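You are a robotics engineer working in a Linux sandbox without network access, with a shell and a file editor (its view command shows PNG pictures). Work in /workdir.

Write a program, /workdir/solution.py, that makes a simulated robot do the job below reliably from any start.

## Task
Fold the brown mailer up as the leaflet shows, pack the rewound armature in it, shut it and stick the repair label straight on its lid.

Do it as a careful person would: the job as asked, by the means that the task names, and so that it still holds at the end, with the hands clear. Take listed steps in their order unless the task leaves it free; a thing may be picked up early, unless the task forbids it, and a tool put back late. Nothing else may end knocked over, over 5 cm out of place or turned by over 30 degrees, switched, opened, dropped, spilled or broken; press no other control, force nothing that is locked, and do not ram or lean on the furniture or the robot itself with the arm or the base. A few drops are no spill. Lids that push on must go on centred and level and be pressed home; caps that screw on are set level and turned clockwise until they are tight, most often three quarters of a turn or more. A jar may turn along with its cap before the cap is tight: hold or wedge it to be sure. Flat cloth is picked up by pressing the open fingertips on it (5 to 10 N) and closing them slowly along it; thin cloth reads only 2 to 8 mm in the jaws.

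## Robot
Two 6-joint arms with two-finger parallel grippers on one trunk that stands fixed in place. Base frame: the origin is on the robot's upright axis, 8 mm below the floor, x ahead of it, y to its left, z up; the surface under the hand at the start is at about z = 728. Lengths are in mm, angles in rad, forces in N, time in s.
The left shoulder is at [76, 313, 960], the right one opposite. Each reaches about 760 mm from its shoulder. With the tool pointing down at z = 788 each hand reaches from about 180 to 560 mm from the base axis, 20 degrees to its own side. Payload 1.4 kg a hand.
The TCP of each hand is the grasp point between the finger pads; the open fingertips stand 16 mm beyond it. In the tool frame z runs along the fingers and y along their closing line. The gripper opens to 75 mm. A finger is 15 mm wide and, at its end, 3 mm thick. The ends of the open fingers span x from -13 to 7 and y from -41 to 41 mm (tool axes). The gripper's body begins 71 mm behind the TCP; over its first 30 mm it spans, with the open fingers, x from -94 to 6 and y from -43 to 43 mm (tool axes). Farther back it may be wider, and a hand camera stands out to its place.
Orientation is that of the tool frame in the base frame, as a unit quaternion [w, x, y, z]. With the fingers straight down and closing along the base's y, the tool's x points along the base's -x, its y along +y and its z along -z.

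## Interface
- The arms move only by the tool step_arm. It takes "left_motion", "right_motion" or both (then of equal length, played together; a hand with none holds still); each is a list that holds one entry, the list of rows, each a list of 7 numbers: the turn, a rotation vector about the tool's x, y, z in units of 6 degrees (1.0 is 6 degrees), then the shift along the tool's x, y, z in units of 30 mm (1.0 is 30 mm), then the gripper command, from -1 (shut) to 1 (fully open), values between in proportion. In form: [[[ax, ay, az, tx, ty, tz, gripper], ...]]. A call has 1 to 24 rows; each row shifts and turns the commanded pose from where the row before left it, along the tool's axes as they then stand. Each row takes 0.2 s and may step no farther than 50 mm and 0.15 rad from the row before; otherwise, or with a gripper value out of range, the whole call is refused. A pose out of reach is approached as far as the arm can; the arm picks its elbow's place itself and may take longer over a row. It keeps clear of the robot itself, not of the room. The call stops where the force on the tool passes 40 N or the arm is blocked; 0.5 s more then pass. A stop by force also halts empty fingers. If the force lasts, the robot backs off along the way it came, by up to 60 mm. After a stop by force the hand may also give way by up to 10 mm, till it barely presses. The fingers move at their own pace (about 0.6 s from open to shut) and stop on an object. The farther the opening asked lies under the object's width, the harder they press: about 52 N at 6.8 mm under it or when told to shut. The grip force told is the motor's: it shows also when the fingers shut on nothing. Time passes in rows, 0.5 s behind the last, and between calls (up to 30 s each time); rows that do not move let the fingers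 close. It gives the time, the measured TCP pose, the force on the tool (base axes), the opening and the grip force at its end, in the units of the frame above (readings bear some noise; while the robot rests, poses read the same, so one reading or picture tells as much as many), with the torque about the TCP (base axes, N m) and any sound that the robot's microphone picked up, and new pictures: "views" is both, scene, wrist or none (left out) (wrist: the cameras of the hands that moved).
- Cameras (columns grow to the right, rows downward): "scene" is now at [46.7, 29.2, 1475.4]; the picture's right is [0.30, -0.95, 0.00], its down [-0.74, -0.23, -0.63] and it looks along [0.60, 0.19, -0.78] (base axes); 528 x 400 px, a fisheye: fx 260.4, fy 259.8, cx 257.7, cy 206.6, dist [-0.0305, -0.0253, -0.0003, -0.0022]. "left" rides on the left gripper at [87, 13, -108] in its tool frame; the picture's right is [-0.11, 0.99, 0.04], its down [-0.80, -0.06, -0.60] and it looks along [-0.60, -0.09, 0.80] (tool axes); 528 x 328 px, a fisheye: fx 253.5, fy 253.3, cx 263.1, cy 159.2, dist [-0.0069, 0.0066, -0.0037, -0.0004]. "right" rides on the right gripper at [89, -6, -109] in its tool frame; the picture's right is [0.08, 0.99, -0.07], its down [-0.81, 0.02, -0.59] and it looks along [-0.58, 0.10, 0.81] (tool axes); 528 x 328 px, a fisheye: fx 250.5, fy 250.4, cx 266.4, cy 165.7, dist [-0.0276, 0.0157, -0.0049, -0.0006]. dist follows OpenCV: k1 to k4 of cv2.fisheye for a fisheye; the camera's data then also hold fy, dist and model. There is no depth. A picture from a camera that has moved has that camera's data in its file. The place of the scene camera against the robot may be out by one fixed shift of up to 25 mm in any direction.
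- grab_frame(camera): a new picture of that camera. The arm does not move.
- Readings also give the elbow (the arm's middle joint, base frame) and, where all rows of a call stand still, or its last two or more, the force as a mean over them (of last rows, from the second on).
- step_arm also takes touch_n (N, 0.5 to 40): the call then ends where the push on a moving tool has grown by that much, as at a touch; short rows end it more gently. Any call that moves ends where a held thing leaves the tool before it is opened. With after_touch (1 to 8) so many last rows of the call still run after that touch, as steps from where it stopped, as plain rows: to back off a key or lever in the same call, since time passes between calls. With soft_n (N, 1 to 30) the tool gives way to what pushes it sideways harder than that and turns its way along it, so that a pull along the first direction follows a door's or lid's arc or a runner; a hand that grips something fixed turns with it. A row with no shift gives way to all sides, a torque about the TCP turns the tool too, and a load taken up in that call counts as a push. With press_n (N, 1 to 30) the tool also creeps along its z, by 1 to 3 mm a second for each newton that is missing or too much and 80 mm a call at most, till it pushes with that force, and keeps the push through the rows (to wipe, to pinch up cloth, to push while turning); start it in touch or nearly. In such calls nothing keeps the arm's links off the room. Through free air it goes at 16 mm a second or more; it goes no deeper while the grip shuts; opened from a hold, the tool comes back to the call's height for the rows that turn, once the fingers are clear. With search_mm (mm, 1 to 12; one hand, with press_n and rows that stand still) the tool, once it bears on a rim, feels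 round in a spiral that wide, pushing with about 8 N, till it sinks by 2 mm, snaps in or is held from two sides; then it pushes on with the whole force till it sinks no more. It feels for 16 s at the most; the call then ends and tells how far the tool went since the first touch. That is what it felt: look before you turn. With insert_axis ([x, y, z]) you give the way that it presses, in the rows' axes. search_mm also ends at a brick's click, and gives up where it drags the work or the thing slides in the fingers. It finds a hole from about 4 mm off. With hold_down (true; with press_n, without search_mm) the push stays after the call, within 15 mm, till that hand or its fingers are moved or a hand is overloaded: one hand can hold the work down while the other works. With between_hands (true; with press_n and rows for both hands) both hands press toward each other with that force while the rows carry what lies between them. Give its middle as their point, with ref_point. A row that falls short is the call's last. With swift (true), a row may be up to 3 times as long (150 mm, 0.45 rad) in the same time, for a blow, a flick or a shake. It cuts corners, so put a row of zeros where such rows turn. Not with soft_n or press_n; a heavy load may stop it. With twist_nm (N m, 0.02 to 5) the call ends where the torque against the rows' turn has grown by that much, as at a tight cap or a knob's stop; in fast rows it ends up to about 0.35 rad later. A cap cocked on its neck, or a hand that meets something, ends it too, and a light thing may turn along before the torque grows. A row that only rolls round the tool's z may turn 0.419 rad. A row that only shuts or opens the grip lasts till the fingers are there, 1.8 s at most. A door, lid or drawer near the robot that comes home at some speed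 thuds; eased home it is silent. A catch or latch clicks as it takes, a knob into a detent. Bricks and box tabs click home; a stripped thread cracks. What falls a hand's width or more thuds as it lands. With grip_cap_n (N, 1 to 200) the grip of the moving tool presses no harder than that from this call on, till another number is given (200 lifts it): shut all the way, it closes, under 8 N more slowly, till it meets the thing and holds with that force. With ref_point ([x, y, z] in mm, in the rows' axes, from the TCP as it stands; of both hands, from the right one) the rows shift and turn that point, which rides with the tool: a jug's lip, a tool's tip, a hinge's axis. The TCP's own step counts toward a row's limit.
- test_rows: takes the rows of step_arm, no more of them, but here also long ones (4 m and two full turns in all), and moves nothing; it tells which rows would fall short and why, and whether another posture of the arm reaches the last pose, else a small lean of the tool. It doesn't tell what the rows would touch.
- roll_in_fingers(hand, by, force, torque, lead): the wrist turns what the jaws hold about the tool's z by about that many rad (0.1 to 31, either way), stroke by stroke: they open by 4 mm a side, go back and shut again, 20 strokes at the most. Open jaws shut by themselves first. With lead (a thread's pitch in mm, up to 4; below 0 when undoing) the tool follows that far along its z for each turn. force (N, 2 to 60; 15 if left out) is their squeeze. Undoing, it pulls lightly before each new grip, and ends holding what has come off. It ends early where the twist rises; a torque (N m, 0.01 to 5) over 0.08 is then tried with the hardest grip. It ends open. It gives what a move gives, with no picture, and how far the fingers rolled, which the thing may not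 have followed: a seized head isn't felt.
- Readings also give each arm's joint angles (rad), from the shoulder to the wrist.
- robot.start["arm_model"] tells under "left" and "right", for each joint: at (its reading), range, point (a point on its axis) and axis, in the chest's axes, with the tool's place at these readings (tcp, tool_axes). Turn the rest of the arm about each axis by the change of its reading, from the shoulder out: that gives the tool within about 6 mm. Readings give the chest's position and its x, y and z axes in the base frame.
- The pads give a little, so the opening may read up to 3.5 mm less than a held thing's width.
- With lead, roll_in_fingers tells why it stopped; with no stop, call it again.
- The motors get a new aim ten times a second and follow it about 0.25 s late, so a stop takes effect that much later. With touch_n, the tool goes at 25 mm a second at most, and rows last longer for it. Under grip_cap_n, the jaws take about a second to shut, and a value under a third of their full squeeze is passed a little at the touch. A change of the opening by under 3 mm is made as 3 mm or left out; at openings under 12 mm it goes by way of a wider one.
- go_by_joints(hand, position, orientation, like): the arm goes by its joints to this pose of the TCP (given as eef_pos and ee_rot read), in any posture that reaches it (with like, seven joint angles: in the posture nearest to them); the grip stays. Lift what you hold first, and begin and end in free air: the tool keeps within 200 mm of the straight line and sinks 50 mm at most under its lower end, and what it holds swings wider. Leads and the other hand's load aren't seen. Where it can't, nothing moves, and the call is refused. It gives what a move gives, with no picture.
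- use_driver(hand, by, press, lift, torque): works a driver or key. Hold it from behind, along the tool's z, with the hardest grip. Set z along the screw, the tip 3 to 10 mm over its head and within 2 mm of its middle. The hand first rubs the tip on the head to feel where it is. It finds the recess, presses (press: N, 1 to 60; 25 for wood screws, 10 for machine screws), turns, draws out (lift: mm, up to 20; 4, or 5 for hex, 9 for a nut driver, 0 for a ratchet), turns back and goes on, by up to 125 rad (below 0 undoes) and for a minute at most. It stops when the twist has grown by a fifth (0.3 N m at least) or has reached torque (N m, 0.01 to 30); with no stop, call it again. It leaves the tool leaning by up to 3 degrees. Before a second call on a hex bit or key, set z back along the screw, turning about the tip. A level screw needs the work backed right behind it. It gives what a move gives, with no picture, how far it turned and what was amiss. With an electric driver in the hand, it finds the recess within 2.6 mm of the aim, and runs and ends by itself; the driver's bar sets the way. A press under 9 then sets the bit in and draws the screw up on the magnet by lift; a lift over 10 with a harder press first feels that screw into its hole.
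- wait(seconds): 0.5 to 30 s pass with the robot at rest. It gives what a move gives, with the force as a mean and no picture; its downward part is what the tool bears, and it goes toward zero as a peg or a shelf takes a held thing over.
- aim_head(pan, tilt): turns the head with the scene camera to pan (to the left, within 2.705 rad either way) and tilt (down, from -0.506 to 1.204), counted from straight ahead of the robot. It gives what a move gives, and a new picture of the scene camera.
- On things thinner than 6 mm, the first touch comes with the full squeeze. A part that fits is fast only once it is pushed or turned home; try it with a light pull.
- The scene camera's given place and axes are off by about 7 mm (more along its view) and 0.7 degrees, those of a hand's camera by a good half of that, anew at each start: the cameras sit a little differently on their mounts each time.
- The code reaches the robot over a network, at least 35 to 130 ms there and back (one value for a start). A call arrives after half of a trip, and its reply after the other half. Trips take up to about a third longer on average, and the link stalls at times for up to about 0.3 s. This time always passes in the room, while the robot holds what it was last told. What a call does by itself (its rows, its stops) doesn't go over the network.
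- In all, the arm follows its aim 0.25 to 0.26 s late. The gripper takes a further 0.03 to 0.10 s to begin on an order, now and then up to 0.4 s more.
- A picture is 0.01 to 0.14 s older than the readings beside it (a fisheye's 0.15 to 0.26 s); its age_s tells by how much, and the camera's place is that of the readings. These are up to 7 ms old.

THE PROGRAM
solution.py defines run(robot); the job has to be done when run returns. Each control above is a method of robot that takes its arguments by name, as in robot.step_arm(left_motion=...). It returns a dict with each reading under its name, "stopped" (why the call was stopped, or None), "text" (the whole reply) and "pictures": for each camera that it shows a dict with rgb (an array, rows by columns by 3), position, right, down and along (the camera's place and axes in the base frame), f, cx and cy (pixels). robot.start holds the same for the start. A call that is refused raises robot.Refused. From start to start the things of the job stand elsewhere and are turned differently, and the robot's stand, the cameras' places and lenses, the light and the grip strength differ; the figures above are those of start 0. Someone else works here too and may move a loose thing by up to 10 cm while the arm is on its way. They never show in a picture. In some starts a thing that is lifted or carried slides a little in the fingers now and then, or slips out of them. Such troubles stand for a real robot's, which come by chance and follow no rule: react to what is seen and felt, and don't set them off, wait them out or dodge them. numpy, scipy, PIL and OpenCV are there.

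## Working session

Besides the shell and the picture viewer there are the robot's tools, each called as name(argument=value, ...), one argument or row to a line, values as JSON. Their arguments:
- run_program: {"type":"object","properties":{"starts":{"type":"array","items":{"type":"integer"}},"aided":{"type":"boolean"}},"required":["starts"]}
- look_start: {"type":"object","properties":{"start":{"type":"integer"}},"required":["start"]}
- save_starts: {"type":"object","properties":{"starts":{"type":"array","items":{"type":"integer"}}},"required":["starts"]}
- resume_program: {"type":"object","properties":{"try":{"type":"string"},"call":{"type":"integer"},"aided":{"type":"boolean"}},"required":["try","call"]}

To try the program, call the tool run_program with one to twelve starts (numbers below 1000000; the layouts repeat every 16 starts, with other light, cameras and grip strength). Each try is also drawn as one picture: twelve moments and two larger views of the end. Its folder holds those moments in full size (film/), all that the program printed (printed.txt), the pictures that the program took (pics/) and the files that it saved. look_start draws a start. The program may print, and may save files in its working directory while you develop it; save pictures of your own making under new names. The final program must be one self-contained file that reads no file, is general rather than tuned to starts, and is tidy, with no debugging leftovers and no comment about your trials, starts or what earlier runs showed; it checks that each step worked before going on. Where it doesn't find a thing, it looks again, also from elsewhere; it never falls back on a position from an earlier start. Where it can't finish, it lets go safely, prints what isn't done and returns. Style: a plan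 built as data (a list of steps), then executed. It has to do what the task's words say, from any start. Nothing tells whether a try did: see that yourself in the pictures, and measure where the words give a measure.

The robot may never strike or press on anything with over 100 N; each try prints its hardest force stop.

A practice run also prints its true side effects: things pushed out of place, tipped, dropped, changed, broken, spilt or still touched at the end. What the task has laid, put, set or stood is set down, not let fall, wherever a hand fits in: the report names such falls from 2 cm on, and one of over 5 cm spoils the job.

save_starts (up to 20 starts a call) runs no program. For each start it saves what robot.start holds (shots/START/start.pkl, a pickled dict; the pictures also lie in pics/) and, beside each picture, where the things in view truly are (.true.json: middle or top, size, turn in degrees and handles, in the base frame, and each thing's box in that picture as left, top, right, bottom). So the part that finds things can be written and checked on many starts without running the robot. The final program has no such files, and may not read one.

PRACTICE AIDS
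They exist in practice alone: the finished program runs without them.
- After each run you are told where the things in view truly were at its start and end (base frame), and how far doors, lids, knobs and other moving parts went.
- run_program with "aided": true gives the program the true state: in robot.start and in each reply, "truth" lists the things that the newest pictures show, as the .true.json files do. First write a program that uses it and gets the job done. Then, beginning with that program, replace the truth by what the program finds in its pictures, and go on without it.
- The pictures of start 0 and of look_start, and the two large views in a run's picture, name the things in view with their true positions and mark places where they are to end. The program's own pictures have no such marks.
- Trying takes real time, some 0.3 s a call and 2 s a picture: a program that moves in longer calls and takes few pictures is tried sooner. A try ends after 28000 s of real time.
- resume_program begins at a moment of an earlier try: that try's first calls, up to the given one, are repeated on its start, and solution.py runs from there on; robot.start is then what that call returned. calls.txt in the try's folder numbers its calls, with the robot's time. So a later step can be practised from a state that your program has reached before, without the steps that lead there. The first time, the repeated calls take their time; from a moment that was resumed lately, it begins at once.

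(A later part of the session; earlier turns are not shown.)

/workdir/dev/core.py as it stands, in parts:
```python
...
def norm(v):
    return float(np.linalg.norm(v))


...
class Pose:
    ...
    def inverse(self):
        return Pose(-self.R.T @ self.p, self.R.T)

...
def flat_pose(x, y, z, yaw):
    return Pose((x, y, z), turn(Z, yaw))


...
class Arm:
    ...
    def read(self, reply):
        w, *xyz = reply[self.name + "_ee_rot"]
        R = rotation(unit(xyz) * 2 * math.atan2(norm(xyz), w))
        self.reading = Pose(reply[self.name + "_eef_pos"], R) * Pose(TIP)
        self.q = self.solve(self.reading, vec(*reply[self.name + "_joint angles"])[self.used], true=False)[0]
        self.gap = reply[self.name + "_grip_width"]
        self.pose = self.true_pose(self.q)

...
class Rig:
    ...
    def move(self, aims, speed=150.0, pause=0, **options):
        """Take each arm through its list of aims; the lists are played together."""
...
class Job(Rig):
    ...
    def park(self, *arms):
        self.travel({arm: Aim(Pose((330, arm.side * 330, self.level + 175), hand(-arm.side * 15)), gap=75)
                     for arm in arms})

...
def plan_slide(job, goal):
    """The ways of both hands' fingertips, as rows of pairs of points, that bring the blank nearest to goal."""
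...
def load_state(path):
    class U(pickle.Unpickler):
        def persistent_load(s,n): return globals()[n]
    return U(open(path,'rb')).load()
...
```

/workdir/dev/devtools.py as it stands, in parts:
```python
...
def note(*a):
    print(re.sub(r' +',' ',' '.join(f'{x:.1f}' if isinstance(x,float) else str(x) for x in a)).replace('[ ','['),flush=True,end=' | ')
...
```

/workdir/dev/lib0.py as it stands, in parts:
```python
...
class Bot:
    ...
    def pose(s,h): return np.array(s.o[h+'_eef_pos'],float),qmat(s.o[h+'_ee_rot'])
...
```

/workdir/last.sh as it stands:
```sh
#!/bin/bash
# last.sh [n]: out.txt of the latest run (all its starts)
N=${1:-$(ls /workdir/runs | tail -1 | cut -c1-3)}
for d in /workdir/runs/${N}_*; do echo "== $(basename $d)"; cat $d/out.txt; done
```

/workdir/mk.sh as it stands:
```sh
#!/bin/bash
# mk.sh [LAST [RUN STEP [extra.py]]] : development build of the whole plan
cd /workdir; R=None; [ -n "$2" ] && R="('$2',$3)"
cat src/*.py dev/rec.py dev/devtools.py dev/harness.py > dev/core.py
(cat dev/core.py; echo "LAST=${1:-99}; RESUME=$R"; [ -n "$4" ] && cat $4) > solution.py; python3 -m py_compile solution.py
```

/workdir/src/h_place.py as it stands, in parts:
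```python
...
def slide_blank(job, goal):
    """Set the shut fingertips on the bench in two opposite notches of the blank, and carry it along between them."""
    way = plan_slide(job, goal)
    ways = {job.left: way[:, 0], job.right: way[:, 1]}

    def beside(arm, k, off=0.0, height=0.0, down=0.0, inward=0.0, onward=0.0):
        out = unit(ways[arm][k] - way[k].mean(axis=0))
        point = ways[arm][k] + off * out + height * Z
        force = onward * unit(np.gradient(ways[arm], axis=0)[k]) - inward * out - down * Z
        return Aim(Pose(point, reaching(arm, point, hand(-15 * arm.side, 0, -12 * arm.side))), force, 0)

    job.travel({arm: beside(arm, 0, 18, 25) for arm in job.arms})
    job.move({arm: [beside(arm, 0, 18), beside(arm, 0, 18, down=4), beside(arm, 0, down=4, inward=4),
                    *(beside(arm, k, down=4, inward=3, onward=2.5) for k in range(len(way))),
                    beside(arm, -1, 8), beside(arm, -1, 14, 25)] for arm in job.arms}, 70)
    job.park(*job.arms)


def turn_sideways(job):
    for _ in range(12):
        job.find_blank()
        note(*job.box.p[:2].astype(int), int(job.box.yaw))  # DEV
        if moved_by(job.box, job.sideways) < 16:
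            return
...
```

```bash
cd /workdir && cat src/k_pack.py src/l_lid.py src/z_plan.py dev/harness.py dev/devtools.py dev/rec.py dev/once.py; ./last.sh
```

```text
# ---------------------------------------------------------------- the armature

ARMATURE_PARTS = [np.array([(x, radius * cos(angle), CORE + radius * sin(angle)) for x in ends
                            for angle in range(0, 360, 30)])
                  for *ends, radius in [(-77, 77, 4), (-57, 66, 6.5), (-41, 37, 14), (-30, 25, 17.5), (37, 61, 11)]]


def fit_armature(views, guess):
    """The pose of the lying armature that explains the views best; it may lie either way round."""
    close_ups = [CloseUp(view, guess(CORE * Z), not_bench) for view in views]

    def score(x):
        pose = flat_pose(x[0], x[1], guess.p[2], x[2])
        return sum(view.weight * view.outline_score([pose(part) for part in ARMATURE_PARTS]) for view in close_ups)

    starts = [vec(*guess.p[:2], guess.yaw + flip) for flip in (0, 180)]
    x, y, yaw = max((climb(score, start, start - 10, start + 10, vec(2, 2, 2)) for start in starts), key=score)
    return flat_pose(x, y, guess.p[2], yaw)


def armature_grip(arm, armature):
    """The pose of the fingertips around the core of the lying armature."""
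    core, axis = armature(CORE * Z), armature.R[:, 0]
    lean = reaching(arm, core, hand(bearing(core - arm.points[0]) - 10 * arm.side))
    closing = unit(np.cross(lean[:, 2], axis * np.sign(axis @ lean[:, 0])))
    return Pose(core, np.c_[np.cross(closing, lean[:, 2]), closing, lean[:, 2]]) * Pose(9 * Z)


def find_armature(job):
    """Find the armature from above, and again from close by; gives the arm that then hovers near it."""
    for _ in range(4):
        pose, score = spot(job.view(), ARMATURE_LOOK, job.level, job.within_reach & cells_near(job.armature.p, 250))
        if score > 0.55:
            job.armature = pose
        arm = job.left if job.armature.p[1] > 0 else job.right
        job.travel({arm: Aim(armature_grip(arm, job.armature) * Pose((-45, 0, -130)), gap=75)})
        view = job.view(arm)
        pose, score = spot(view, ARMATURE_LOOK, job.level, cells_near(job.armature.p, 160))
        note("armature", pose.p, pose.yaw, float(score))  # DEV
        if score > 0.55:
            expected, job.armature = job.armature, fit_armature([view], pose)
            if norm(job.armature.p - expected.p) < 25:
                return arm
        else:
            job.park(arm)
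    raise Trouble("the armature was not found")


def pick_armature(job):
    arm = find_armature(job)
    grip = armature_grip(arm, job.armature)
    job.move({arm: [Aim(grip * Pose(-70 * Z), gap=64), Aim(grip * Pose(-35 * Z))]})
    job.settle(arm, within=1.5)
    job.move({arm: Aim(grip)}, 80)
    job.move({arm: Aim(grip, gap=0)}, 400, grip_cap_n=200)
    require(holds_armature(arm), "the armature was missed")
    return arm, grip


def holds_armature(arm):
    return 24 < arm.gap < 44


def set_armature_aside(job, place):
    arm, grip = pick_armature(job)
    held = grip.inverse()(job.armature(CORE * Z))
    axis = grip.R.T @ job.armature.R[:, 0]

    def carrying(point, yaw):
        """The hand keeps its slant along the armature, and leans only about the armature's axis."""
        turned = turn(Z, yaw - job.armature.yaw) @ grip.R
        wanted = reaching(arm, point, hand(0))[:, 2]
        axes = max((turn(turned @ axis, roll) @ turned for roll in range(-60, 61, 3)), key=lambda R: R[:, 2] @ wanted)
        return Pose(point + CORE * Z, axes) * Pose(-held)

    end = max((carrying(place.p, place.yaw + flip) for flip in (0, 180)),
              key=lambda pose: -pose.R[:, 0] @ (place.p - arm.points[0]))
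    way = [grip.toward(end, share) for share in np.linspace(0, 1, 5)]
    job.move({arm: [Aim(Pose(20 * Z) * pose, 4 * Z) for pose in way]}, 100)
    require(holds_armature(arm), "the armature slipped out")
    job.move({arm: [Aim(Pose(3 * Z) * end, 4 * Z), Aim(end)]}, 50)
    job.move({arm: [Aim(end, gap=60), Aim(end * Pose(-70 * Z))]}, 80)
    job.armature = place
    job.park(arm)


def pack(job):
    inspect(job, {"lid": (-15, 15)})
    job.park(*job.arms)
    arm, grip = pick_armature(job)
    at, width = End(job, 1).at, arm.gap
    axis = grip.R.T @ job.armature.R[:, 0]
    axes = hand(0 if arm is job.left else 180, math.degrees(math.atan(-axis[2] / axis[0])), 10 * arm.side)

    def holding(x, y, z, weight=4.0, gap=None):
        return at(vec(x, y, z) + 9 * axes[:, 2], axes, weight * Z, gap)

    job.move({arm: [Aim(Pose(20 * Z) * grip, 4 * Z), holding(-215 * arm.side, -25, 40)]}, 100)
    require(holds_armature(arm), "the armature slipped out")
    job.move({arm: [holding(-200 * arm.side, -25, 100), holding(0, -22, 100), holding(0, -3, 88)]}, 100)
    job.settle(arm, within=1.2)
    job.move({arm: [holding(0, 0, 24), holding(0, 0, 20, 0)]}, 60)
    job.move({arm: holding(0, 0, 21, 0, width + 8)}, 60)
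    job.move({arm: [holding(0, -5, 60, 0), holding(0, -25, 110, 0), holding(-190 * arm.side, -40, 150, 0)]})
    peek(job); t = job.robot.truth["rewound armature"]; note(job.box.inverse()(t["centre"]), t["yaw"] - job.box.yaw, t["tilt"])  # DEV


# ---------------------------------------------------------------- the lid

RIM = LID_Y - BACK_Y + CARD / 2                      # the height of the lid's crease
LID = TUCK_Y - LID_Y


def lid_frame(lid, tuck=0.0):
    """From the upright lid to the lid at that angle; with tuck, the same for the tuck flap."""
    return hinge((0, BACK_Y, RIM), X, lid) * hinge((0, BACK_Y, RIM + LID), X, tuck)


def holding_tuck(end, lid=0.0, tuck=0.0, moment=0.0, down=0.0, lid_moment=0.0, gap=0.0, off=0.0):
    """A hand's aim on the tuck flap, with the moments that it puts on the flap's crease and on the lid's."""
    pose = lid_frame(lid, tuck) * Pose((25, BACK_Y, RIM + LID + 16), hand(180, 60)) * Pose(-off * Z)
    force = lid_frame(lid).R @ vec(0, (moment - lid_moment) / LID, -down)
    lever = lid_frame(lid)((20, BACK_Y, RIM + LID)) - pose.p
    return end.at(pose.p, pose.R, force, gap, moment * X + np.cross(lever, force))


def grip_tuck(job, end):
    job.move({end.arm: [holding_tuck(end, gap=40, off=off) for off in (120, 70)]})
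    job.settle(end.arm, within=1.5)
    job.move({end.arm: holding_tuck(end, gap=40)}, 100)
    job.move({end.arm: holding_tuck(end)}, 400, grip_cap_n=30)
    require(holds_card(end.arm), "the tuck flap was missed")


def fold_wing(job, side):
    """One finger sweeps a wing round, and the jaws squeeze it onto the lid; it springs back to about square."""
    near, far = ends(job, side)
    arm, holder = near.arm, far.arm
    inspect(job, {})
    grip_tuck(job, far)
    hold = holder.aim

    def behind(angle, moment=0.0, radius=36.0, off=2.0, rise=0.0, gap=None):
        swing = turn(Z, -angle)
        point = vec(WING_X, BACK_Y, 108 + rise) + swing @ vec(radius, off, 0)
        gap = max(0.0, BACK_Y + 3 - point[1]) if gap is None else gap
        return near.at(point + vec(5, gap / 2, 0), hand(180, 48), swing @ Y * -moment / radius, gap)

    def countering(aim):
        torque = np.cross(aim.pose.p - hold.pose.p, aim.force) * Z
        return hold._replace(force=-0.7 * aim.force - 4 * Z, torque=-0.7 * torque)

    job.move({arm: [behind(-10, radius=120, rise=50), behind(-15, radius=60), behind(-15)]})
    sweep = [behind(0, off=5), behind(15, 120, off=5), behind(30, 80, off=4), behind(60, 70), behind(90, 80),
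             behind(120, 100), behind(150, 140)]
    job.move({arm: sweep, holder: [countering(aim) for aim in sweep]}, 80)
    job.move({arm: behind(175, radius=34, gap=6)._replace(gap=0), holder: hold}, grip_cap_n=15)
    job.move({arm: [*(behind(angle) for angle in (150, 120, 90, 70)), behind(40, radius=90, rise=40)]}, grip_cap_n=200)
    job.move({holder: holding_tuck(far, gap=40)}, grip_cap_n=200)
    job.move({holder: holding_tuck(far, gap=40, off=120)})
    job.folds["wing", side] = 95


def fold_tuck(job):
    """Crease the tuck flap, and by it the lid."""
    end = End(job, LEFT)
    inspect(job, {("wing", LEFT): (60, 120), ("wing", RIGHT): (60, 120)})
    job.park(job.right)
    grip_tuck(job, end)
    job.move({end.arm: [holding_tuck(end, *stage) for stage in (
        (0, 0, 0, 4), (0, 15, 280, 4), (0, 30, 230, 4), (-3, 60, 200, 4), (-8, 88, 230, 4, -60))]}, 120)
    peek(job, "tuck")  # DEV
    job.robot.wait(seconds=5)
    job.move({end.arm: [holding_tuck(end, *stage) for stage in (
        (0, 65, 80, 7), (20, 52, 0, 8, 300), (38, 42, 0, 6, 200))]}, 100)
    peek(job, "lid")  # DEV
    job.robot.wait(seconds=3)
    job.move({end.arm: [holding_tuck(end, 18, 48, down=2), holding_tuck(end, 16, 48, gap=30)]}, grip_cap_n=200)
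    job.move({end.arm: [holding_tuck(end, 16, 48, gap=30, off=90), end.at((150, -30, 200), hand(180, 30))]})
    job.folds.update(lid=14, tuck=44)


CLOSING = hand(180, 25)


def wedging(end, lid, tuck, lean, moment=0.0, lid_moment=0.0, off=1.5, radius=38.0):
    """The open jaws sit over the tuck flap's crease, one finger on the flap and one on the lid."""
    flap, normal, closing = lid_frame(lid, tuck), lid_frame(lid).R @ Y, turn(X, lean) @ Y
    finger = flap((0, BACK_Y + off, RIM + LID + radius))
    span = (lid_frame(lid)((0, BACK_Y + off, RIM)) - finger) @ normal / (closing @ normal)
    gap = float(np.clip(span, 30, 70)) if lid + tuck > 90 + lean else 60.0
    along = (lid_moment - moment / radius * (radius + LID * cos(tuck))) / (LID * sin(tuck))
    force = flap.R @ vec(0, -moment / radius, along) * (Z if lid > 25 else 1)
    axes = turn(X, lean) @ CLOSING
    return end.at(finger + closing * gap / 2 - 2 * axes[:, 2], axes, force, gap)


def shut_lid(job):
    end = End(job, LEFT)
    arm = end.arm
    inspect(job, {"lid": (-5, 45), "tuck": (15, 90)})
    job.park(job.right)
    job.move({arm: [end.at((150, -30, 200), CLOSING), end.at((60, 0, 210), CLOSING, gap=60),
                    wedging(end, job.folds["lid"], job.folds["tuck"], -10, off=15)]})
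    job.settle(arm, within=1.5)
    for stages in ([(job.folds["lid"], job.folds["tuck"], -12), (18, 65, -12, 90, 60), (18, 85, -12, 180, 40)],
                   [(16, 105, -14, 230, 20), (15, 122, -14, 260, 0)],
                   [(35, 120, 6, 200, 130), (50, 118, 20, 170, 200)],
                   [(62, 117, 28, 170, 250), (72, 117, 33, 170, 300)]):
        job.move({arm: [wedging(end, *stage) for stage in stages]}, 60)
        peek(job, "wedge")  # DEV
    job.move({arm: [end.at(lid_frame(lid)((0, BACK_Y + 4, RIM + LID - 32)) - 28 * Y, CLOSING, -down * Z, 56)
                    for lid, down in ((74, 4), (80, 5), (90, 8))]}, 60)
    job.robot.wait(seconds=8)
    job.move({arm: [end.at((5, -35, 100), CLOSING, gap=gap) for gap in (56, 0)]}, 100)
    job.move({arm: [end.at((5, -35, 70), CLOSING), end.at((5, -35, 63), CLOSING, -10 * Z)]}, 60, pause=3)
    job.move({arm: [end.at((5, -35, z), CLOSING) for z in (66, 130)]}, 100)
    job.folds.update(lid=90, tuck=90)
    inspect(job, {"lid": (40, 95)})
    require(job.folds["lid"] > 85, "the lid did not stay shut")


# ---------------------------------------------------------------- the plan

Step = namedtuple("Step", "what action arguments tries", defaults=((), 3))

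PLAN = [
    Step("find the things", wake),
    Step("learn where the hands are", learn_roughly),
    Step("make room", clear_way),
    Step("lay the blank sideways", turn_sideways),
    Step("learn exactly where the hands and the blank are", learn_exactly),
    Step("raise the front wall", raise_front),
    Step("crease the front and back walls", crease_walls),
    Step("turn the mailer to face the robot", turn_to_face),
    Step("fold the left ears in", fold_ears, (LEFT,)),
    Step("fold the right ears in", fold_ears, (RIGHT,)),
    Step("roll the right side wall over its ears", roll_side, (RIGHT,)),
    Step("roll the left side wall over its ears", roll_side, (LEFT,)),
    Step("pack the armature", pack),
    Step("fold the lid's left wing", fold_wing, (LEFT,)),
    Step("fold the lid's right wing", fold_wing, (RIGHT,)),
    Step("fold the tuck flap", fold_tuck),
    Step("shut the lid", shut_lid),
]


def perform(job, step):
    """Carry a step out, trying again where its check fails; tells whether it worked."""
    for _ in range(step.tries):
        try:
            step.action(job, *step.arguments)
            return True
        except (Trouble, job.robot.Refused) as trouble:
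            print(f"{step.what}: {trouble}")
            job.let_go()
    return False


def run(robot):
    job = Job(robot)
    for k, step in enumerate(PLAN):
        if not perform(job, step):
            print("Not done:", "; ".join(left.what for left in PLAN[k:]))
            return
    print("The armature is packed, and the mailer is shut and labelled.")
# development harness: runs PLAN[FIRST:LAST], logs truth against belief, saves the job's state after each step
import time as _time
def true_things(job,cams=('scene',)):
    job.robot.tag='dev'; T={}
    for c in cams:
        for t in job.robot.grab_frame(camera=c).get('truth',[]): T[t['name']]=t
    job.robot.tag=''; return T
FOLDNAME={'front wall':'front','back wall':'back','lid':'lid','tuck flap':'tuck'}
for s_,n_ in ((-1,'left'),(1,'right')):
    for a_,b_ in (('outer wall','outer'),('wall top','top'),('inner wall','inner'),('front ear','front ear'),('back ear','back ear'),('lid wing','wing')): FOLDNAME[n_+' '+a_]=(b_,s_)
def report(job,tag='',T=None):
    T=T or job.robot.truth; m=T.get('brown mailer'); o=[]
    if m and job.box:
        true=flat_pose(*(vec(*m['centre'])-1.5*Z),m['yaw'])
        if 'learn' in tag: o+=['frame',true.p-job.box.p]; job.dev=job.box*true.inverse()
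        e=job.box.inverse()*getattr(job,'dev',Pose())*true; b=tuple(int(v) for v in(*m['centre'][:2],m['yaw']))
        if ':' in tag: o+=[b]
        if max(*abs(e.p[:2]),abs(e.yaw))>1.5: o+=[f'err {e.p[0]:.0f},{e.p[1]:.0f},{e.yaw:.0f}']
        if m['tilt']>1: o+=[f"tilt {m['tilt']}"]
    for n,t in sorted(T.items()):
        if 'now' in t:
            k=SHORT[n[13:]]; b=job.folds.get(FOLDNAME[n[13:]],0)
            if abs(t['now']-_SEEN.get(k,0))>2.5 or 'look' in tag and abs(b-t['now'])>9: o.append(f"{k}={t['now']:.0f}"+(f"({b:.0f})" if abs(b-t['now'])>3 and 'look' in tag else '')); _SEEN[k]=t['now']
    if ':' in tag: note(f'\n#{job.robot.n}',tag,*o,'\n   ')
    else: note(tag,*o)
def peek(job,tag=''):
    true_things(job,('right','left','scene')); report(job,' .'+tag)
def save_state(job,k):
    r=job.robot; job.robot=None
    class P(pickle.Pickler):
        def persistent_id(s,o): return o.__name__ if isinstance(o,type) and globals().get(o.__name__) is o else None
    with open(f'state{k}.pkl','wb') as f: P(f).dump((job,r.n))
    job.robot=r
def load_state(path):
    class U(pickle.Unpickler):
        def persistent_load(s,n): return globals()[n]
    return U(open(path,'rb')).load()
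def run(robot):
    robot=dev_start(robot); first=0
    if RESUME:
        import glob
        first=RESUME[1]; job,robot.n=load_state(glob.glob(f'/workdir/runs/{RESUME[0]}*/state{first}.pkl')[0]); job.robot=robot
    else: job=Job(robot)
    for k,step in list(enumerate(PLAN))[first:LAST]:
        try: ok=perform(job,step)
        except Exception as e:
            note('CRASH',repr(e),[(f.name,f.lineno) for f in traceback.extract_tb(e.__traceback__)[1:7]]); ok=False
        report(job,f'{k}:{step.action.__name__}')
        if not ok: break
        save_state(job,k+1)
    note('cpu',_time.process_time())
import sys, pickle, re, traceback
np.set_printoptions(precision=1, suppress=True, linewidth=200)
def note(*a):
    print(re.sub(r' +',' ',' '.join(f'{x:.1f}' if isinstance(x,float) else str(x) for x in a)).replace('[ ','['),flush=True,end=' | ')
def dev_start(robot):
    sys.stdout=open('out.txt','w',buffering=1)
    return Rec(robot)
SHORT={'front wall':'F','back wall':'B','lid':'lid','tuck flap':'tuck'}
for s_ in ('left','right'):
    for a_,b_ in (('outer wall','o'),('wall top','t'),('inner wall','i'),('front ear','fe'),('back ear','be'),('lid wing','w')): SHORT[s_+' '+a_]=s_[0].upper()+b_
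_SEEN={}; _ALL={}
def truth(rig,cams=('scene',),tag='',show=True):
    T={}; rig.robot.tag=tag
    for c in cams:
        for t in rig.robot.grab_frame(camera=c).get('truth',[]): T[t['name']]=t
    rig.robot.tag=''
    m=T.get('brown mailer')
    for n,sg in (('front',-1),('back',1)):
        w=T.get(f'brown mailer {n} wall')
        if w and not m:
            yaw=bearing(sg*vec(*w['axis'])); m={'centre':w['pivot']-sg*46.4*turn(Z,yaw)[:,1],'yaw':yaw,'tilt':0}
    ang={SHORT[n[13:]]:int(t['now']) for n,t in T.items() if 'now' in t}
    box=flat_pose(m['centre'][0],m['centre'][1],m['centre'][2]-1.4,m['yaw']) if m else None
    snd=re.findall(r'^.*(?:sound|heard).*$',rig.heard,re.M); rig.heard=''
    if m: ang['box']=tuple(int(v) for v in (*m['centre'],m['yaw'],m['tilt']))
    if show:
        new={k:v for k,v in sorted(ang.items()) if np.abs(np.subtract(v,_SEEN.get(k,0))).max()>1}; _SEEN.update(new)
        note(f'#{rig.robot.n}',tag,' '.join(f'{k}={v}' for k,v in new.items()),*snd)
    _ALL.update(ang); ang=dict(_ALL)
    return box,ang,T
def dev_rig(robot,start):
    robot=dev_start(robot); rig=Rig(robot); errs,p,yaw=pickle.load(open(f'/workdir/cal/{start}.pkl','rb'))
    for a,e in zip(rig.arms,errs): a.errors=e; a.read(robot.start); rig.rebase(a)
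    rig.box=flat_pose(*p,yaw); return rig
def AT(rig,p,R,F=ZERO,gap=None): return Aim(rig.box*Pose(p,R),rig.box.R@vec(*F),gap)
def where(rig,a): return f"{a.name[0]} {(rig.box.inverse()*a.pose).p} F{rig.box.R.T@a.push()}"
import os
def mark(rig,name):
    st=[{k:v for k,v in a.__dict__.items()} for a in rig.arms]
    def enc(v):
        if isinstance(v,Pose): return ('P',v.p,v.R)
        if isinstance(v,Aim): return ('A',[enc(u) for u in v])
        return ('V',v)
    extra={k:enc(v) for k,v in rig.__dict__.items() if k not in('robot','left','right','arms')}
    pickle.dump(([{k:enc(v) for k,v in s.items()} for s in st],extra,rig.robot.n),open(f'/workdir/cal/{name}.pkl','wb'))
    note('MARK',name,rig.robot.n)
def resume(robot,name):
    robot=dev_start(robot); st,extra,n=pickle.load(open(f'/workdir/cal/{name}.pkl','rb'))
    def dec(v): return Pose(v[1],v[2]) if v[0]=='P' else Aim(*[dec(u) for u in v[1]]) if v[0]=='A' else v[1]
    rig=Rig.__new__(Rig); rig.robot=robot; robot.n=n; rig.arms=[]
    for s in st:
        a=Arm.__new__(Arm); a.__dict__.update({k:dec(v) for k,v in s.items()}); rig.arms.append(a)
    rig.left,rig.right=rig.arms; rig.__dict__.update({k:dec(v) for k,v in extra.items()}); return rig
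def upd(rig,tag='',cams=('right','left','scene')):
    b,ang,_=truth(rig,cams,tag)
    if b: rig.box=flat_pose(*b.p[:2],rig.box.p[2],b.yaw)
    return ang
_UN=[0]
def unreached(a,aim,q):
    t=a.true_pose(q).twist_to(aim.pose); _UN[0]+=1
    f=[f for f in traceback.extract_stack() if f.name not in('unreached','row_to','move','travel','<listcomp>','<dictcomp>','push_against','settle')][-1]
    if (norm(t[:3])>.1 or norm(t[3:])>2) and (f.lineno,a.name) not in _UN: _UN.append((f.lineno,a.name)); note('UNREACHED',f.name,f.lineno,a.name[0],np.degrees(q).astype(int),np.degrees(norm(t[:3])),norm(t[3:]))
DRY=False
import pickle as _pk
class Rec:
    """development wrapper: logs every call and reply"""
    def __init__(s,r):
        s._r=r; s.start=r.start; s.Refused=r.Refused; s.n=0; s.tag=''; s.truth={}
        s.f=open('log.pkl','wb'); _pk.dump(('start',{},r.start,''),s.f); s.f.flush()
    def __getattr__(s,name):
        f=getattr(s._r,name)
        def g(**kw):
            s.n+=1
            o=f(**kw); s.truth.update({t['name']:t for t in o.get('truth') or []}); _pk.dump((name,kw,o,s.tag),s.f); s.f.flush(); return o
        return g
PLAN=[s._replace(tries=1) if k>4 else s for k,s in enumerate(PLAN)]
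== 081_start16
389 81 82 | 366 88 33 | 336 96 -2 | 331 86 -4 | 329 84 -5 | 334 79 -9 | 334 79 -9 | 333 78 -8 | 331 76 -9 | 332 76 -9 | 331 75 -9 | 332 74 -9 | lay the blank sideways: the blank could not be slid into place
333 74 -9 | 333 74 -10 | 334 70 -11 | 334 73 -11 | 334 73 -11 | 334 74 -11 | 333 74 -11 | 332 74 -11 | 331 74 -10 | 332 73 -12 | 330 74 -12 | 329 73 -11 | lay the blank sideways: the blank could not be slid into place
329 71 -13 | 328 71 -12 | 328 72 -12 | 328 73 -11 | 326 71 -11 | 326 73 -12 | 326 72 -12 | 325 72 -12 | 325 72 -13 | 324 72 -13 | 327 74 -14 | 326 74 -14 | lay the blank sideways: the blank could not be slid into place

#187 3:turn_sideways (326, 76, -15) 
  | cpu 30.7 | 
```

```bash
cd /workdir && ls runs/081_start16 runs/078_start16 | head -40; cat > tmp/ps.py <<'E'
import sys; sys.path.insert(0,'dev')
from core import *
import core
np.set_printoptions(precision=1,suppress=True,linewidth=200)
job,n=load_state('runs/078_start16/state3.pkl')
print(job.sideways.p,job.facing.p,job.level)
for p in [(389,81,82),(366,88,33),(336,96,-2),(331,86,-4),(334,79,-9),(326,74,-14)]:
    job.box=flat_pose(p[0],p[1],job.level,p[2])
    w=plan_slide(job,job.sideways)
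    print(p,job.box.inverse()(w[0])[:,:2].ravel(), w[0][:,:2].ravel(), w[-1][:,:2].ravel())
E
python3 tmp/ps.py
```

```text
runs/078_start16:
calls.txt
film
film.png
log.pkl
out.txt
pics
printed.txt
solution.py
state1.pkl
state2.pkl
state3.pkl
state4.pkl
state5.pkl
state6.pkl
state7.pkl

runs/081_start16:
calls.txt
film
film.png
log.pkl
out.txt
pics
printed.txt
solution.py
[342.   95.  721.5] [395.  130.  721.5] 721.4584504158704
(389, 81, 82) [ 141.   53. -141.  -53.] [356.1 228.  421.9 -66. ] [464.2 197.7 269.8 -32.4]
(366, 88, 33) [ 92. 192.   0. -99.] [338.6 299.1 419.9   5. ] [477.7 259.  318.   -1.1]
(336, 96, -2) [ 92. 192.   0. -99.] [434.6 284.7 332.5  -2.9] [477.7 259.  318.   -1.1]
(331, 86, -4) [ 92. 192.  -0. -99.] [436.2 271.1 324.1 -12.8] [477.7 259.  318.   -1.1]
(334, 79, -9) [ 92. 192.   0. -99.] [454.9 254.2 318.5 -18.8] [477.7 259.  318.   -1.1]
(326, 74, -14) [ 92. 192.   0. -99.] [461.7 238.  302.  -22.1] [477.7 259.  318.   -1.1]
```

```bash
cd /workdir && cat runs/078_start16/out.txt; sed -n 40,75p runs/081_start16/calls.txt | cut -c1-200; cat dev/geo.py | head -40
```

```text
survey [0.83, 0.76, 0.96]
#5 0:wake box (391, 82, 83, 0) err [20.1 4.9 7.4] -0.3
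calib [56, 53, 46, 51, 50, 45, 46, 52] 0.7
#25 1:learn_roughly box (391, 82, 83, 0) err [1.1 -2.6 6. ] 0.3
survey [0.79, 0.72, 0.96]
places [342. 95. 721.5] [395. 130. 721.5]
aside [370. 520. 721.5] 45.0 47.1
unreached left [552.1 307.8 863.2] [-1.7 60.4 34.4 76.6 89.8 10.8] 4.3 0.5
armature [512. 304. 721.5] -175.0 0.7
#41 2:clear_way box (391, 82, 83, 0) err [0.7 -1.4 6. ] 0.5
drag [389.8 82. 721.5] 82.5
drag [371.1 93.2 721.5] 39.8
drag [370.6 92.8 721.5] 21.6
drag [371.7 92.2 721.5] 11.3
drag [370.2 91.7 721.5] 5.9
drag [367.2 92.5 721.5] 2.7
drag [365.9 93.4 721.5] 0.7
drag [363.6 91.3 721.5] -2.0
drag [349.2 100.6 721.5] -6.9
drag [340.8 88.4 721.5] -14.6
#105 3:turn_sideways box (341, 89, -15, 0) err [0. 0.7 6. ] -0.4
unreached right [400. 107.5 851.5] [47.8 62.4 34.4 69.8 91.9 50.6] 12.1 1.3
unreached right [400. 107.5 816.5] [51. 66.1 34.4 64.6 92.2 7.4] 13.5 1.5
calib [51, 43, 55, 46, 52, 59, 49, 46, 19, 44, 47, 47, 53, 48, 48, 45, 44, 60, 59, 56, 44, 46, 50, 51] 1.2
#157 4:learn_exactly box (341, 89, -15, 0) err [2.9 -1.8 1.8] -0.7
#162 look box (341, 89, -15, 0) err [2.8 -1.4 1.8] -0.3
edge [25.5 -101.5 0.8] l [23.5 70.8 -0.5] F[0.5 -5.3 -15.3]
#169 .lifted box (343, 95, -15, 29) err [3.3 4.9 24.8] -0.3 B=29(0) F=9(0) Lo=2 Ro=3
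#173 .free box (341, 89, -15, 5) err [2.8 -1.4 6.8] -0.3 B=5(0) F=0 Ro=1
#180 .gripped 2.3 box (343, 95, -15, 30) err [3.3 4.9 25.8] -0.3 B=30(0) F=6(0) Ro=3
#187 .bent box (341, 91, -14, 0) err [2.3 0.5 1.8] 0.7 B=20(0) F=99(0) Lo=1 Ro=1
#190 5:raise_front box (342, 93, -15, 18) err [2.8 2.7 16.8] -0.3 F=47(0)
unreached left [421.2 327.9 915.7] [-7.1 37.3 66.9 85.7 72.7 -54. ] 8.7 0.8
#194 look box (342, 93, -15, 20) err [4.9 -0.1 18.8] -0.2
unreached left [429.2 344.1 753.3] [-20.4 73.7 51.3 85.7 51.4 -42.7] 3.5 0.3
#204 .under box (341, 90, -15, 0) err [4.7 -3.2 1.8] -0.2 F=25(75) Rfe=-2
#209 .both box (337, 81, -14, 0) err [3.1 -12.9 1.8] 0.8 B=125(-0) F=27(75) tuck=-5(0)
#215 .down box (323, 7, -19, 0) err [8.5 -88. 1.8] -4.2 B=57(-0) F=35(75)
#221 look box (322, -1, -21, 0) err [21.9 -26. 1.8] 16.8 F=37(25)
#221 6:crease_walls box (322, -1, -21, 0) err [21.9 -26. 1.8] 16.8
STOPPED None ["right hand out of reach, approached as far as the arm can: row 12 (row 12: the arm would meet the robot's body; short by 4.0 mm and 0.035 rad)"]
turn the mailer to face the robot: an arm was stopped on its way
#227 7:turn_to_face box (322, -1, -21, 0) err [21.9 -26. 1.8] 16.8
cpu 26.1
40 58.6 s step_arm
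41 60.8 s step_arm
42 60.8 s grab_frame
43 64.9 s step_arm
44 70.3 s step_arm
45 71.5 s step_arm
46 74.3 s step_arm
47 74.4 s grab_frame
48 78.1 s step_arm
49 83.5 s step_arm
50 84.7 s step_arm
51 87.7 s step_arm
52 87.7 s grab_frame
53 91.4 s step_arm
54 96.1 s step_arm
55 99.1 s step_arm
56 99.1 s grab_frame
57 102.6 s step_arm
58 107.2 s step_arm
59 110.2 s step_arm
60 110.3 s grab_frame
61 113.8 s step_arm
62 118.4 s step_arm
63 121.4 s step_arm
64 121.4 s grab_frame
65 124.9 s step_arm
66 129.7 s step_arm
67 132.7 s step_arm
68 132.8 s grab_frame
69 136.3 s step_arm
70 141.2 s step_arm
71 144.2 s step_arm
72 144.2 s grab_frame
73 147.7 s step_arm
74 152.5 s step_arm
75 155.5 s step_arm
import pickle,json,numpy as np,cv2
def load(s):
    d=pickle.load(open(f'/workdir/shots/{s}/start.pkl','rb'))
    T={}
    for c in ['scene','left','right']:
        for t in json.load(open(f'/workdir/shots/{s}/pics/000_{c}.true.json'))['things']: T[t['name']]=t
    return d,T
def project(p,P):
    P=np.asarray(P,float)-p['position']
    x,y,z=P@p['right'],P@p['down'],P@p['along']
    r=np.hypot(x,y)+1e-9; t=np.arctan2(r,z); k=p['dist']
    td=t*(1+k[0]*t**2+k[1]*t**4+k[2]*t**6+k[3]*t**8)
    return np.stack([p['cx']+p['f']*td*x/r,p['cy']+p['fy']*td*y/r],-1)
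def ray(p,uv):
    uv=np.asarray(uv,float); a=(uv[...,0]-p['cx'])/p['f']; b=(uv[...,1]-p['cy'])/p['fy']
    td=np.hypot(a,b)+1e-9; t=td.copy(); k=p['dist']
    for _ in range(12): t=td/(1+k[0]*t**2+k[1]*t**4+k[2]*t**6+k[3]*t**8)
    s=np.sin(t)/td
    return (a*s)[...,None]*np.array(p['right'])+(b*s)[...,None]*np.array(p['down'])+np.cos(t)[...,None]*np.array(p['along'])
def onz(p,uv,z):
    d=ray(p,uv); return p['position']+d*((z-p['position'][2])/d[...,2:3])
import glob
def log(run):
    f=open(glob.glob(f'/workdir/runs/{run}*/log.pkl')[0],'rb'); out=[]
    while True:
        try: out.append(pickle.load(f))
        except Exception: return out
```

View /workdir/runs/081_start16/film.png

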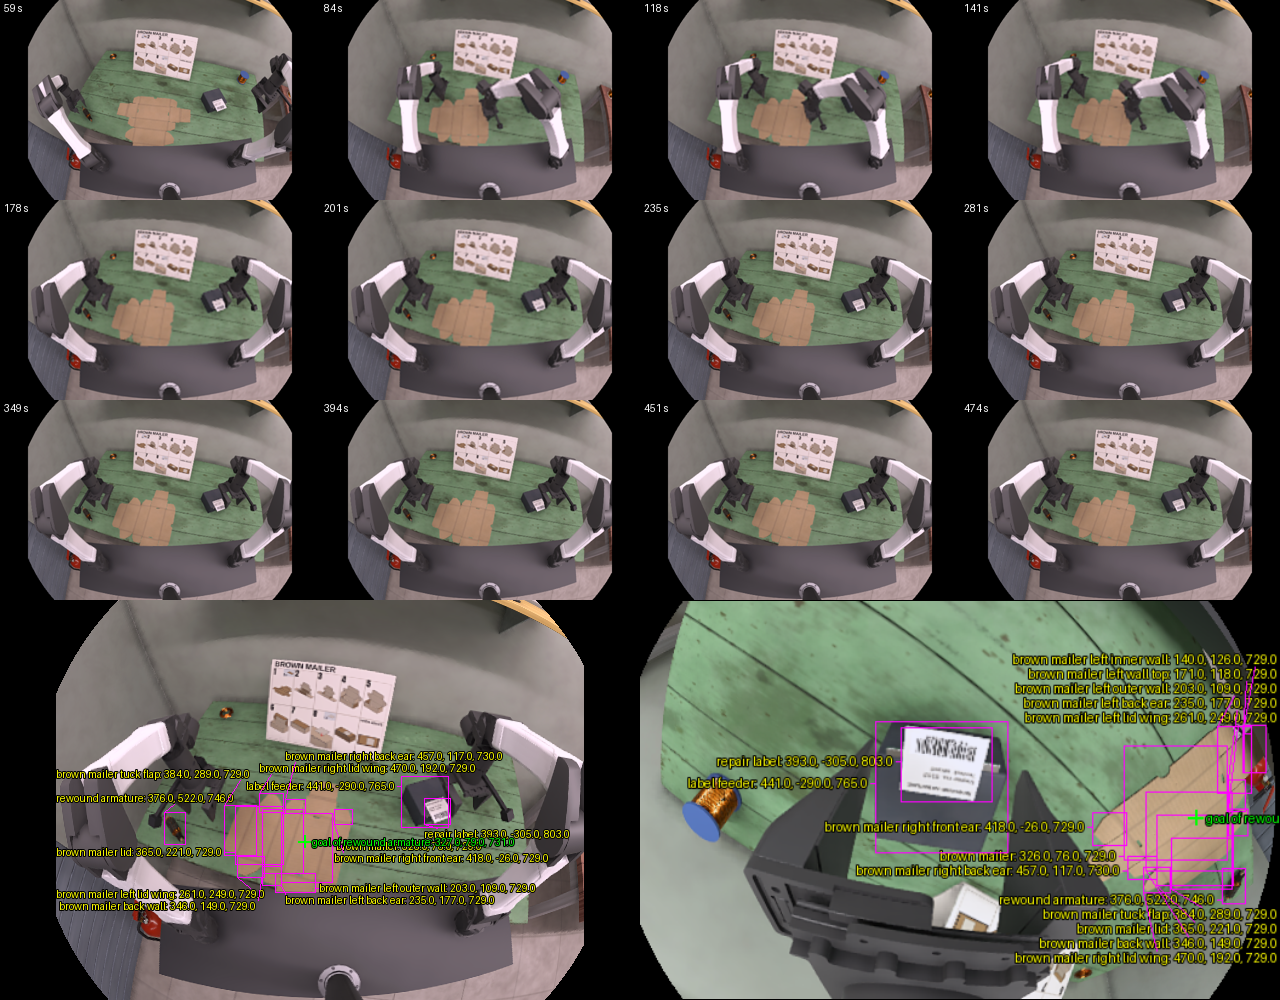

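```bash
cd /workdir && python3 - <<'E'
import re
s=open('src/h_place.py').read()
old=s[s.index("    job.move({arm: [beside(arm, 0, 18), beside"):s.index("    job.park(*job.arms)\n\n\ndef turn_sideways")]
new='''    job.move({arm: [beside(arm, 0, 18), beside(arm, 0, 18, down=4), beside(arm, 0, down=4, inward=4),
                    *(beside(arm, k, down=4, inward=3, onward=2.5) for k in range(len(way)))] for arm in job.arms}, 70)
    for _ in range(4):                                           # friction holds the soft wrists back
        lags = {arm: (arm.aim.pose.p - arm.pose.p) * (1, 1, 0) for arm in job.arms}
        note("lag", *(arm.aim.pose.p - arm.pose.p for arm in job.arms))  # DEV
        if max(map(norm, lags.values())) < 4:
            break
        job.move({arm: arm.aim._replace(force=arm.aim.force + lag * min(0.2, 2.5 / norm(lag)))
                  for arm, lag in lags.items()})
    job.move({arm: [beside(arm, -1, 8), beside(arm, -1, 14, 25)] for arm in job.arms}, 70)
'''
open('src/h_place.py','w').write(s.replace(old,new))
E
./mk.sh 4 078_start16 3 dev/once.py
```

```text
(no output)
```

resume_program(
  try="078_start16",
  call=41,
  aided=true,
)

```text
start 16: the program ran to its end; ended at 110 s after 28 calls; force stops 0; side effects: none; picture: runs/082_start16/film.png
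truly, at the start (base frame, mm): brown mailer middle [391.0, 82.0, 729.0], turned 83.0 degrees; rewound armature middle [510.0, 301.0, 746.0], turned -170.0 degrees; brown mailer inside top [387.0, 83.0, 731.0], turned 83.0 degrees; repair label middle [393.0, -305.0, 803.0], turned -73.0 degrees; brown mailer left back ear middle [302.0, -22.0, 729.0], turned to 0.0 degrees (shut 90.0, open 0.0); brown mailer left lid wing middle [228.0, -6.0, 729.0], turned to 0.0 degrees (shut 90.0, open 0.0); brown mailer left wall top middle [370.0, -77.0, 729.0], turned to -0.0 degrees (shut 90.0, open 0.0); brown mailer left inner wall middle [366.0, -109.0, 729.0], turned to -0.0 degrees (shut 90.0, open 0.0); brown mailer left outer wall middle [374.0, -44.0, 729.0], turned to -0.0 degrees (shut 90.0, open 0.0); brown mailer back wall middle [315.0, 92.0, 729.0], turned to -0.0 degrees (shut 90.0, open 0.0); brown mailer lid middle [241.0, 102.0, 729.0], turned to -0.0 degrees (shut 90.0, open 0.0); brown mailer left front ear middle [450.0, -41.0, 729.0], turned to -0.0 degrees (shut 90.0, open 0.0); brown mailer tuck flap middle [171.0, 111.0, 729.0], turned to -0.0 degrees (shut 90.0, open 0.0); label feeder middle [441.0, -290.0, 765.0], turned -73.0 degrees; brown mailer front wall middle [466.0, 73.0, 729.0], turned to -0.0 degrees (shut 90.0, open 0.0); brown mailer right lid wing middle [256.0, 209.0, 729.0], turned to 0.0 degrees (shut 90.0, open 0.0)
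truly, at the end (base frame, mm): brown mailer middle [340.0, 98.0, 729.0], turned -10.0 degrees; rewound armature middle [376.0, 522.0, 746.0], turned -135.0 degrees; brown mailer inside top [341.0, 101.0, 731.0], turned -10.0 degrees; repair label middle [393.0, -305.0, 803.0], turned -73.0 degrees; label feeder middle [441.0, -290.0, 765.0], turned -73.0 degrees; brown mailer tuck flap middle [380.0, 315.0, 729.0], turned to 0.0 degrees (shut 90.0, open 0.0); brown mailer lid middle [367.0, 246.0, 729.0], turned to -0.0 degrees (shut 90.0, open 0.0); brown mailer left lid wing middle [260.0, 265.0, 729.0], turned to 0.0 degrees (shut 90.0, open 0.0); brown mailer back wall middle [354.0, 172.0, 729.0], turned to 0.0 degrees (shut 90.0, open 0.0); brown mailer left back ear middle [240.0, 191.0, 729.0], turned to 0.0 degrees (shut 90.0, open 0.0); brown mailer right lid wing middle [473.0, 226.0, 729.0], turned to -0.0 degrees (shut 90.0, open 0.0); brown mailer right back ear middle [466.0, 150.0, 729.0], turned to 0.0 degrees (shut 90.0, open 0.0); brown mailer left outer wall middle [214.0, 121.0, 729.0], turned to -0.0 degrees (shut 90.0, open 0.0); brown mailer left wall top middle [182.0, 126.0, 729.0], turned to 0.0 degrees (shut 90.0, open 0.0); brown mailer left inner wall middle [150.0, 132.0, 729.0], turned to 0.0 degrees (shut 90.0, open 0.0); brown mailer right outer wall middle [466.0, 75.0, 729.0], turned to -0.0 degrees (shut 90.0, open 0.0)
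truly, parts that move: brown mailer left back ear turns from 90 (shut) to 0 (open) degrees: 0 at the start, 0 to 0 on the way, 0 at the end; brown mailer left lid wing turns from 90 (shut) to 0 (open) degrees: 0 at the start, 0 to 0 on the way, 0 at the end; brown mailer left wall top turns from 90 (shut) to 0 (open) degrees: -0 at the start, -0 to -0 on the way, 0 at the end; brown mailer left inner wall turns from 90 (shut) to 0 (open) degrees: -0 at the start, -0 to -0 on the way, 0 at the end; brown mailer left outer wall turns from 90 (shut) to 0 (open) degrees: -0 at the start, -0 to 0.1 on the way, -0 at the end; brown mailer back wall turns from 90 (shut) to 0 (open) degrees: -0 at the start, -0 to -0 on the way, 0 at the end; brown mailer lid turns from 90 (shut) to 0 (open) degrees: -0 at the start, -0 to -0 on the way, -0 at the end; brown mailer left front ear turns from 90 (shut) to 0 (open) degrees: -0 at the start, -0 to 0.4 on the way, 0 at the end
```

```bash
cd /workdir && ./last.sh
```

```text
== 082_start16
389 81 82 | lag [22.1 -19.3 -0.4] [-4.1 6.9 -5.2] | lag [-10.6 5.5 -0. ] [10.7 -5.6 -6.3] | lag [-10.1 5. -0.1] [7.9 -3.9 -5.5] | lag [-8.2 4.4 0. ] [7.3 -3.3 -5.1] | 370 84 26 | lag [17.6 -13.3 0. ] [-10.5 0.3 -5.3] | lag [8.5 -7. -0.2] [-0.1 -1.8 -4.9] | lag [-5.5 0.9 -0.3] [0.1 -1.7 -4.9] | lag [-7.7 2. -0.5] [0.2 -1.5 -4.8] | 338 101 -8 | lag [11.4 2.6 0.2] [5.2 10.1 -4.7] | lag [10. 2.3 -0.3] [4.4 9.4 -5. ] | lag [-5.7 4.8 -0.3] [1.1 4.5 -4.9] | lag [-5.8 4.4 -0.1] [0.3 2.7 -4.9] | 339 96 -10 | 
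#69 3:turn_sideways (340, 98, -10) 
  | cpu 3.6 | 
```

```bash
cd /workdir && sed -i '/note("lag"/d' src/h_place.py && ./mk.sh 99 "" "" dev/once.py
```

```text
(no output)
```

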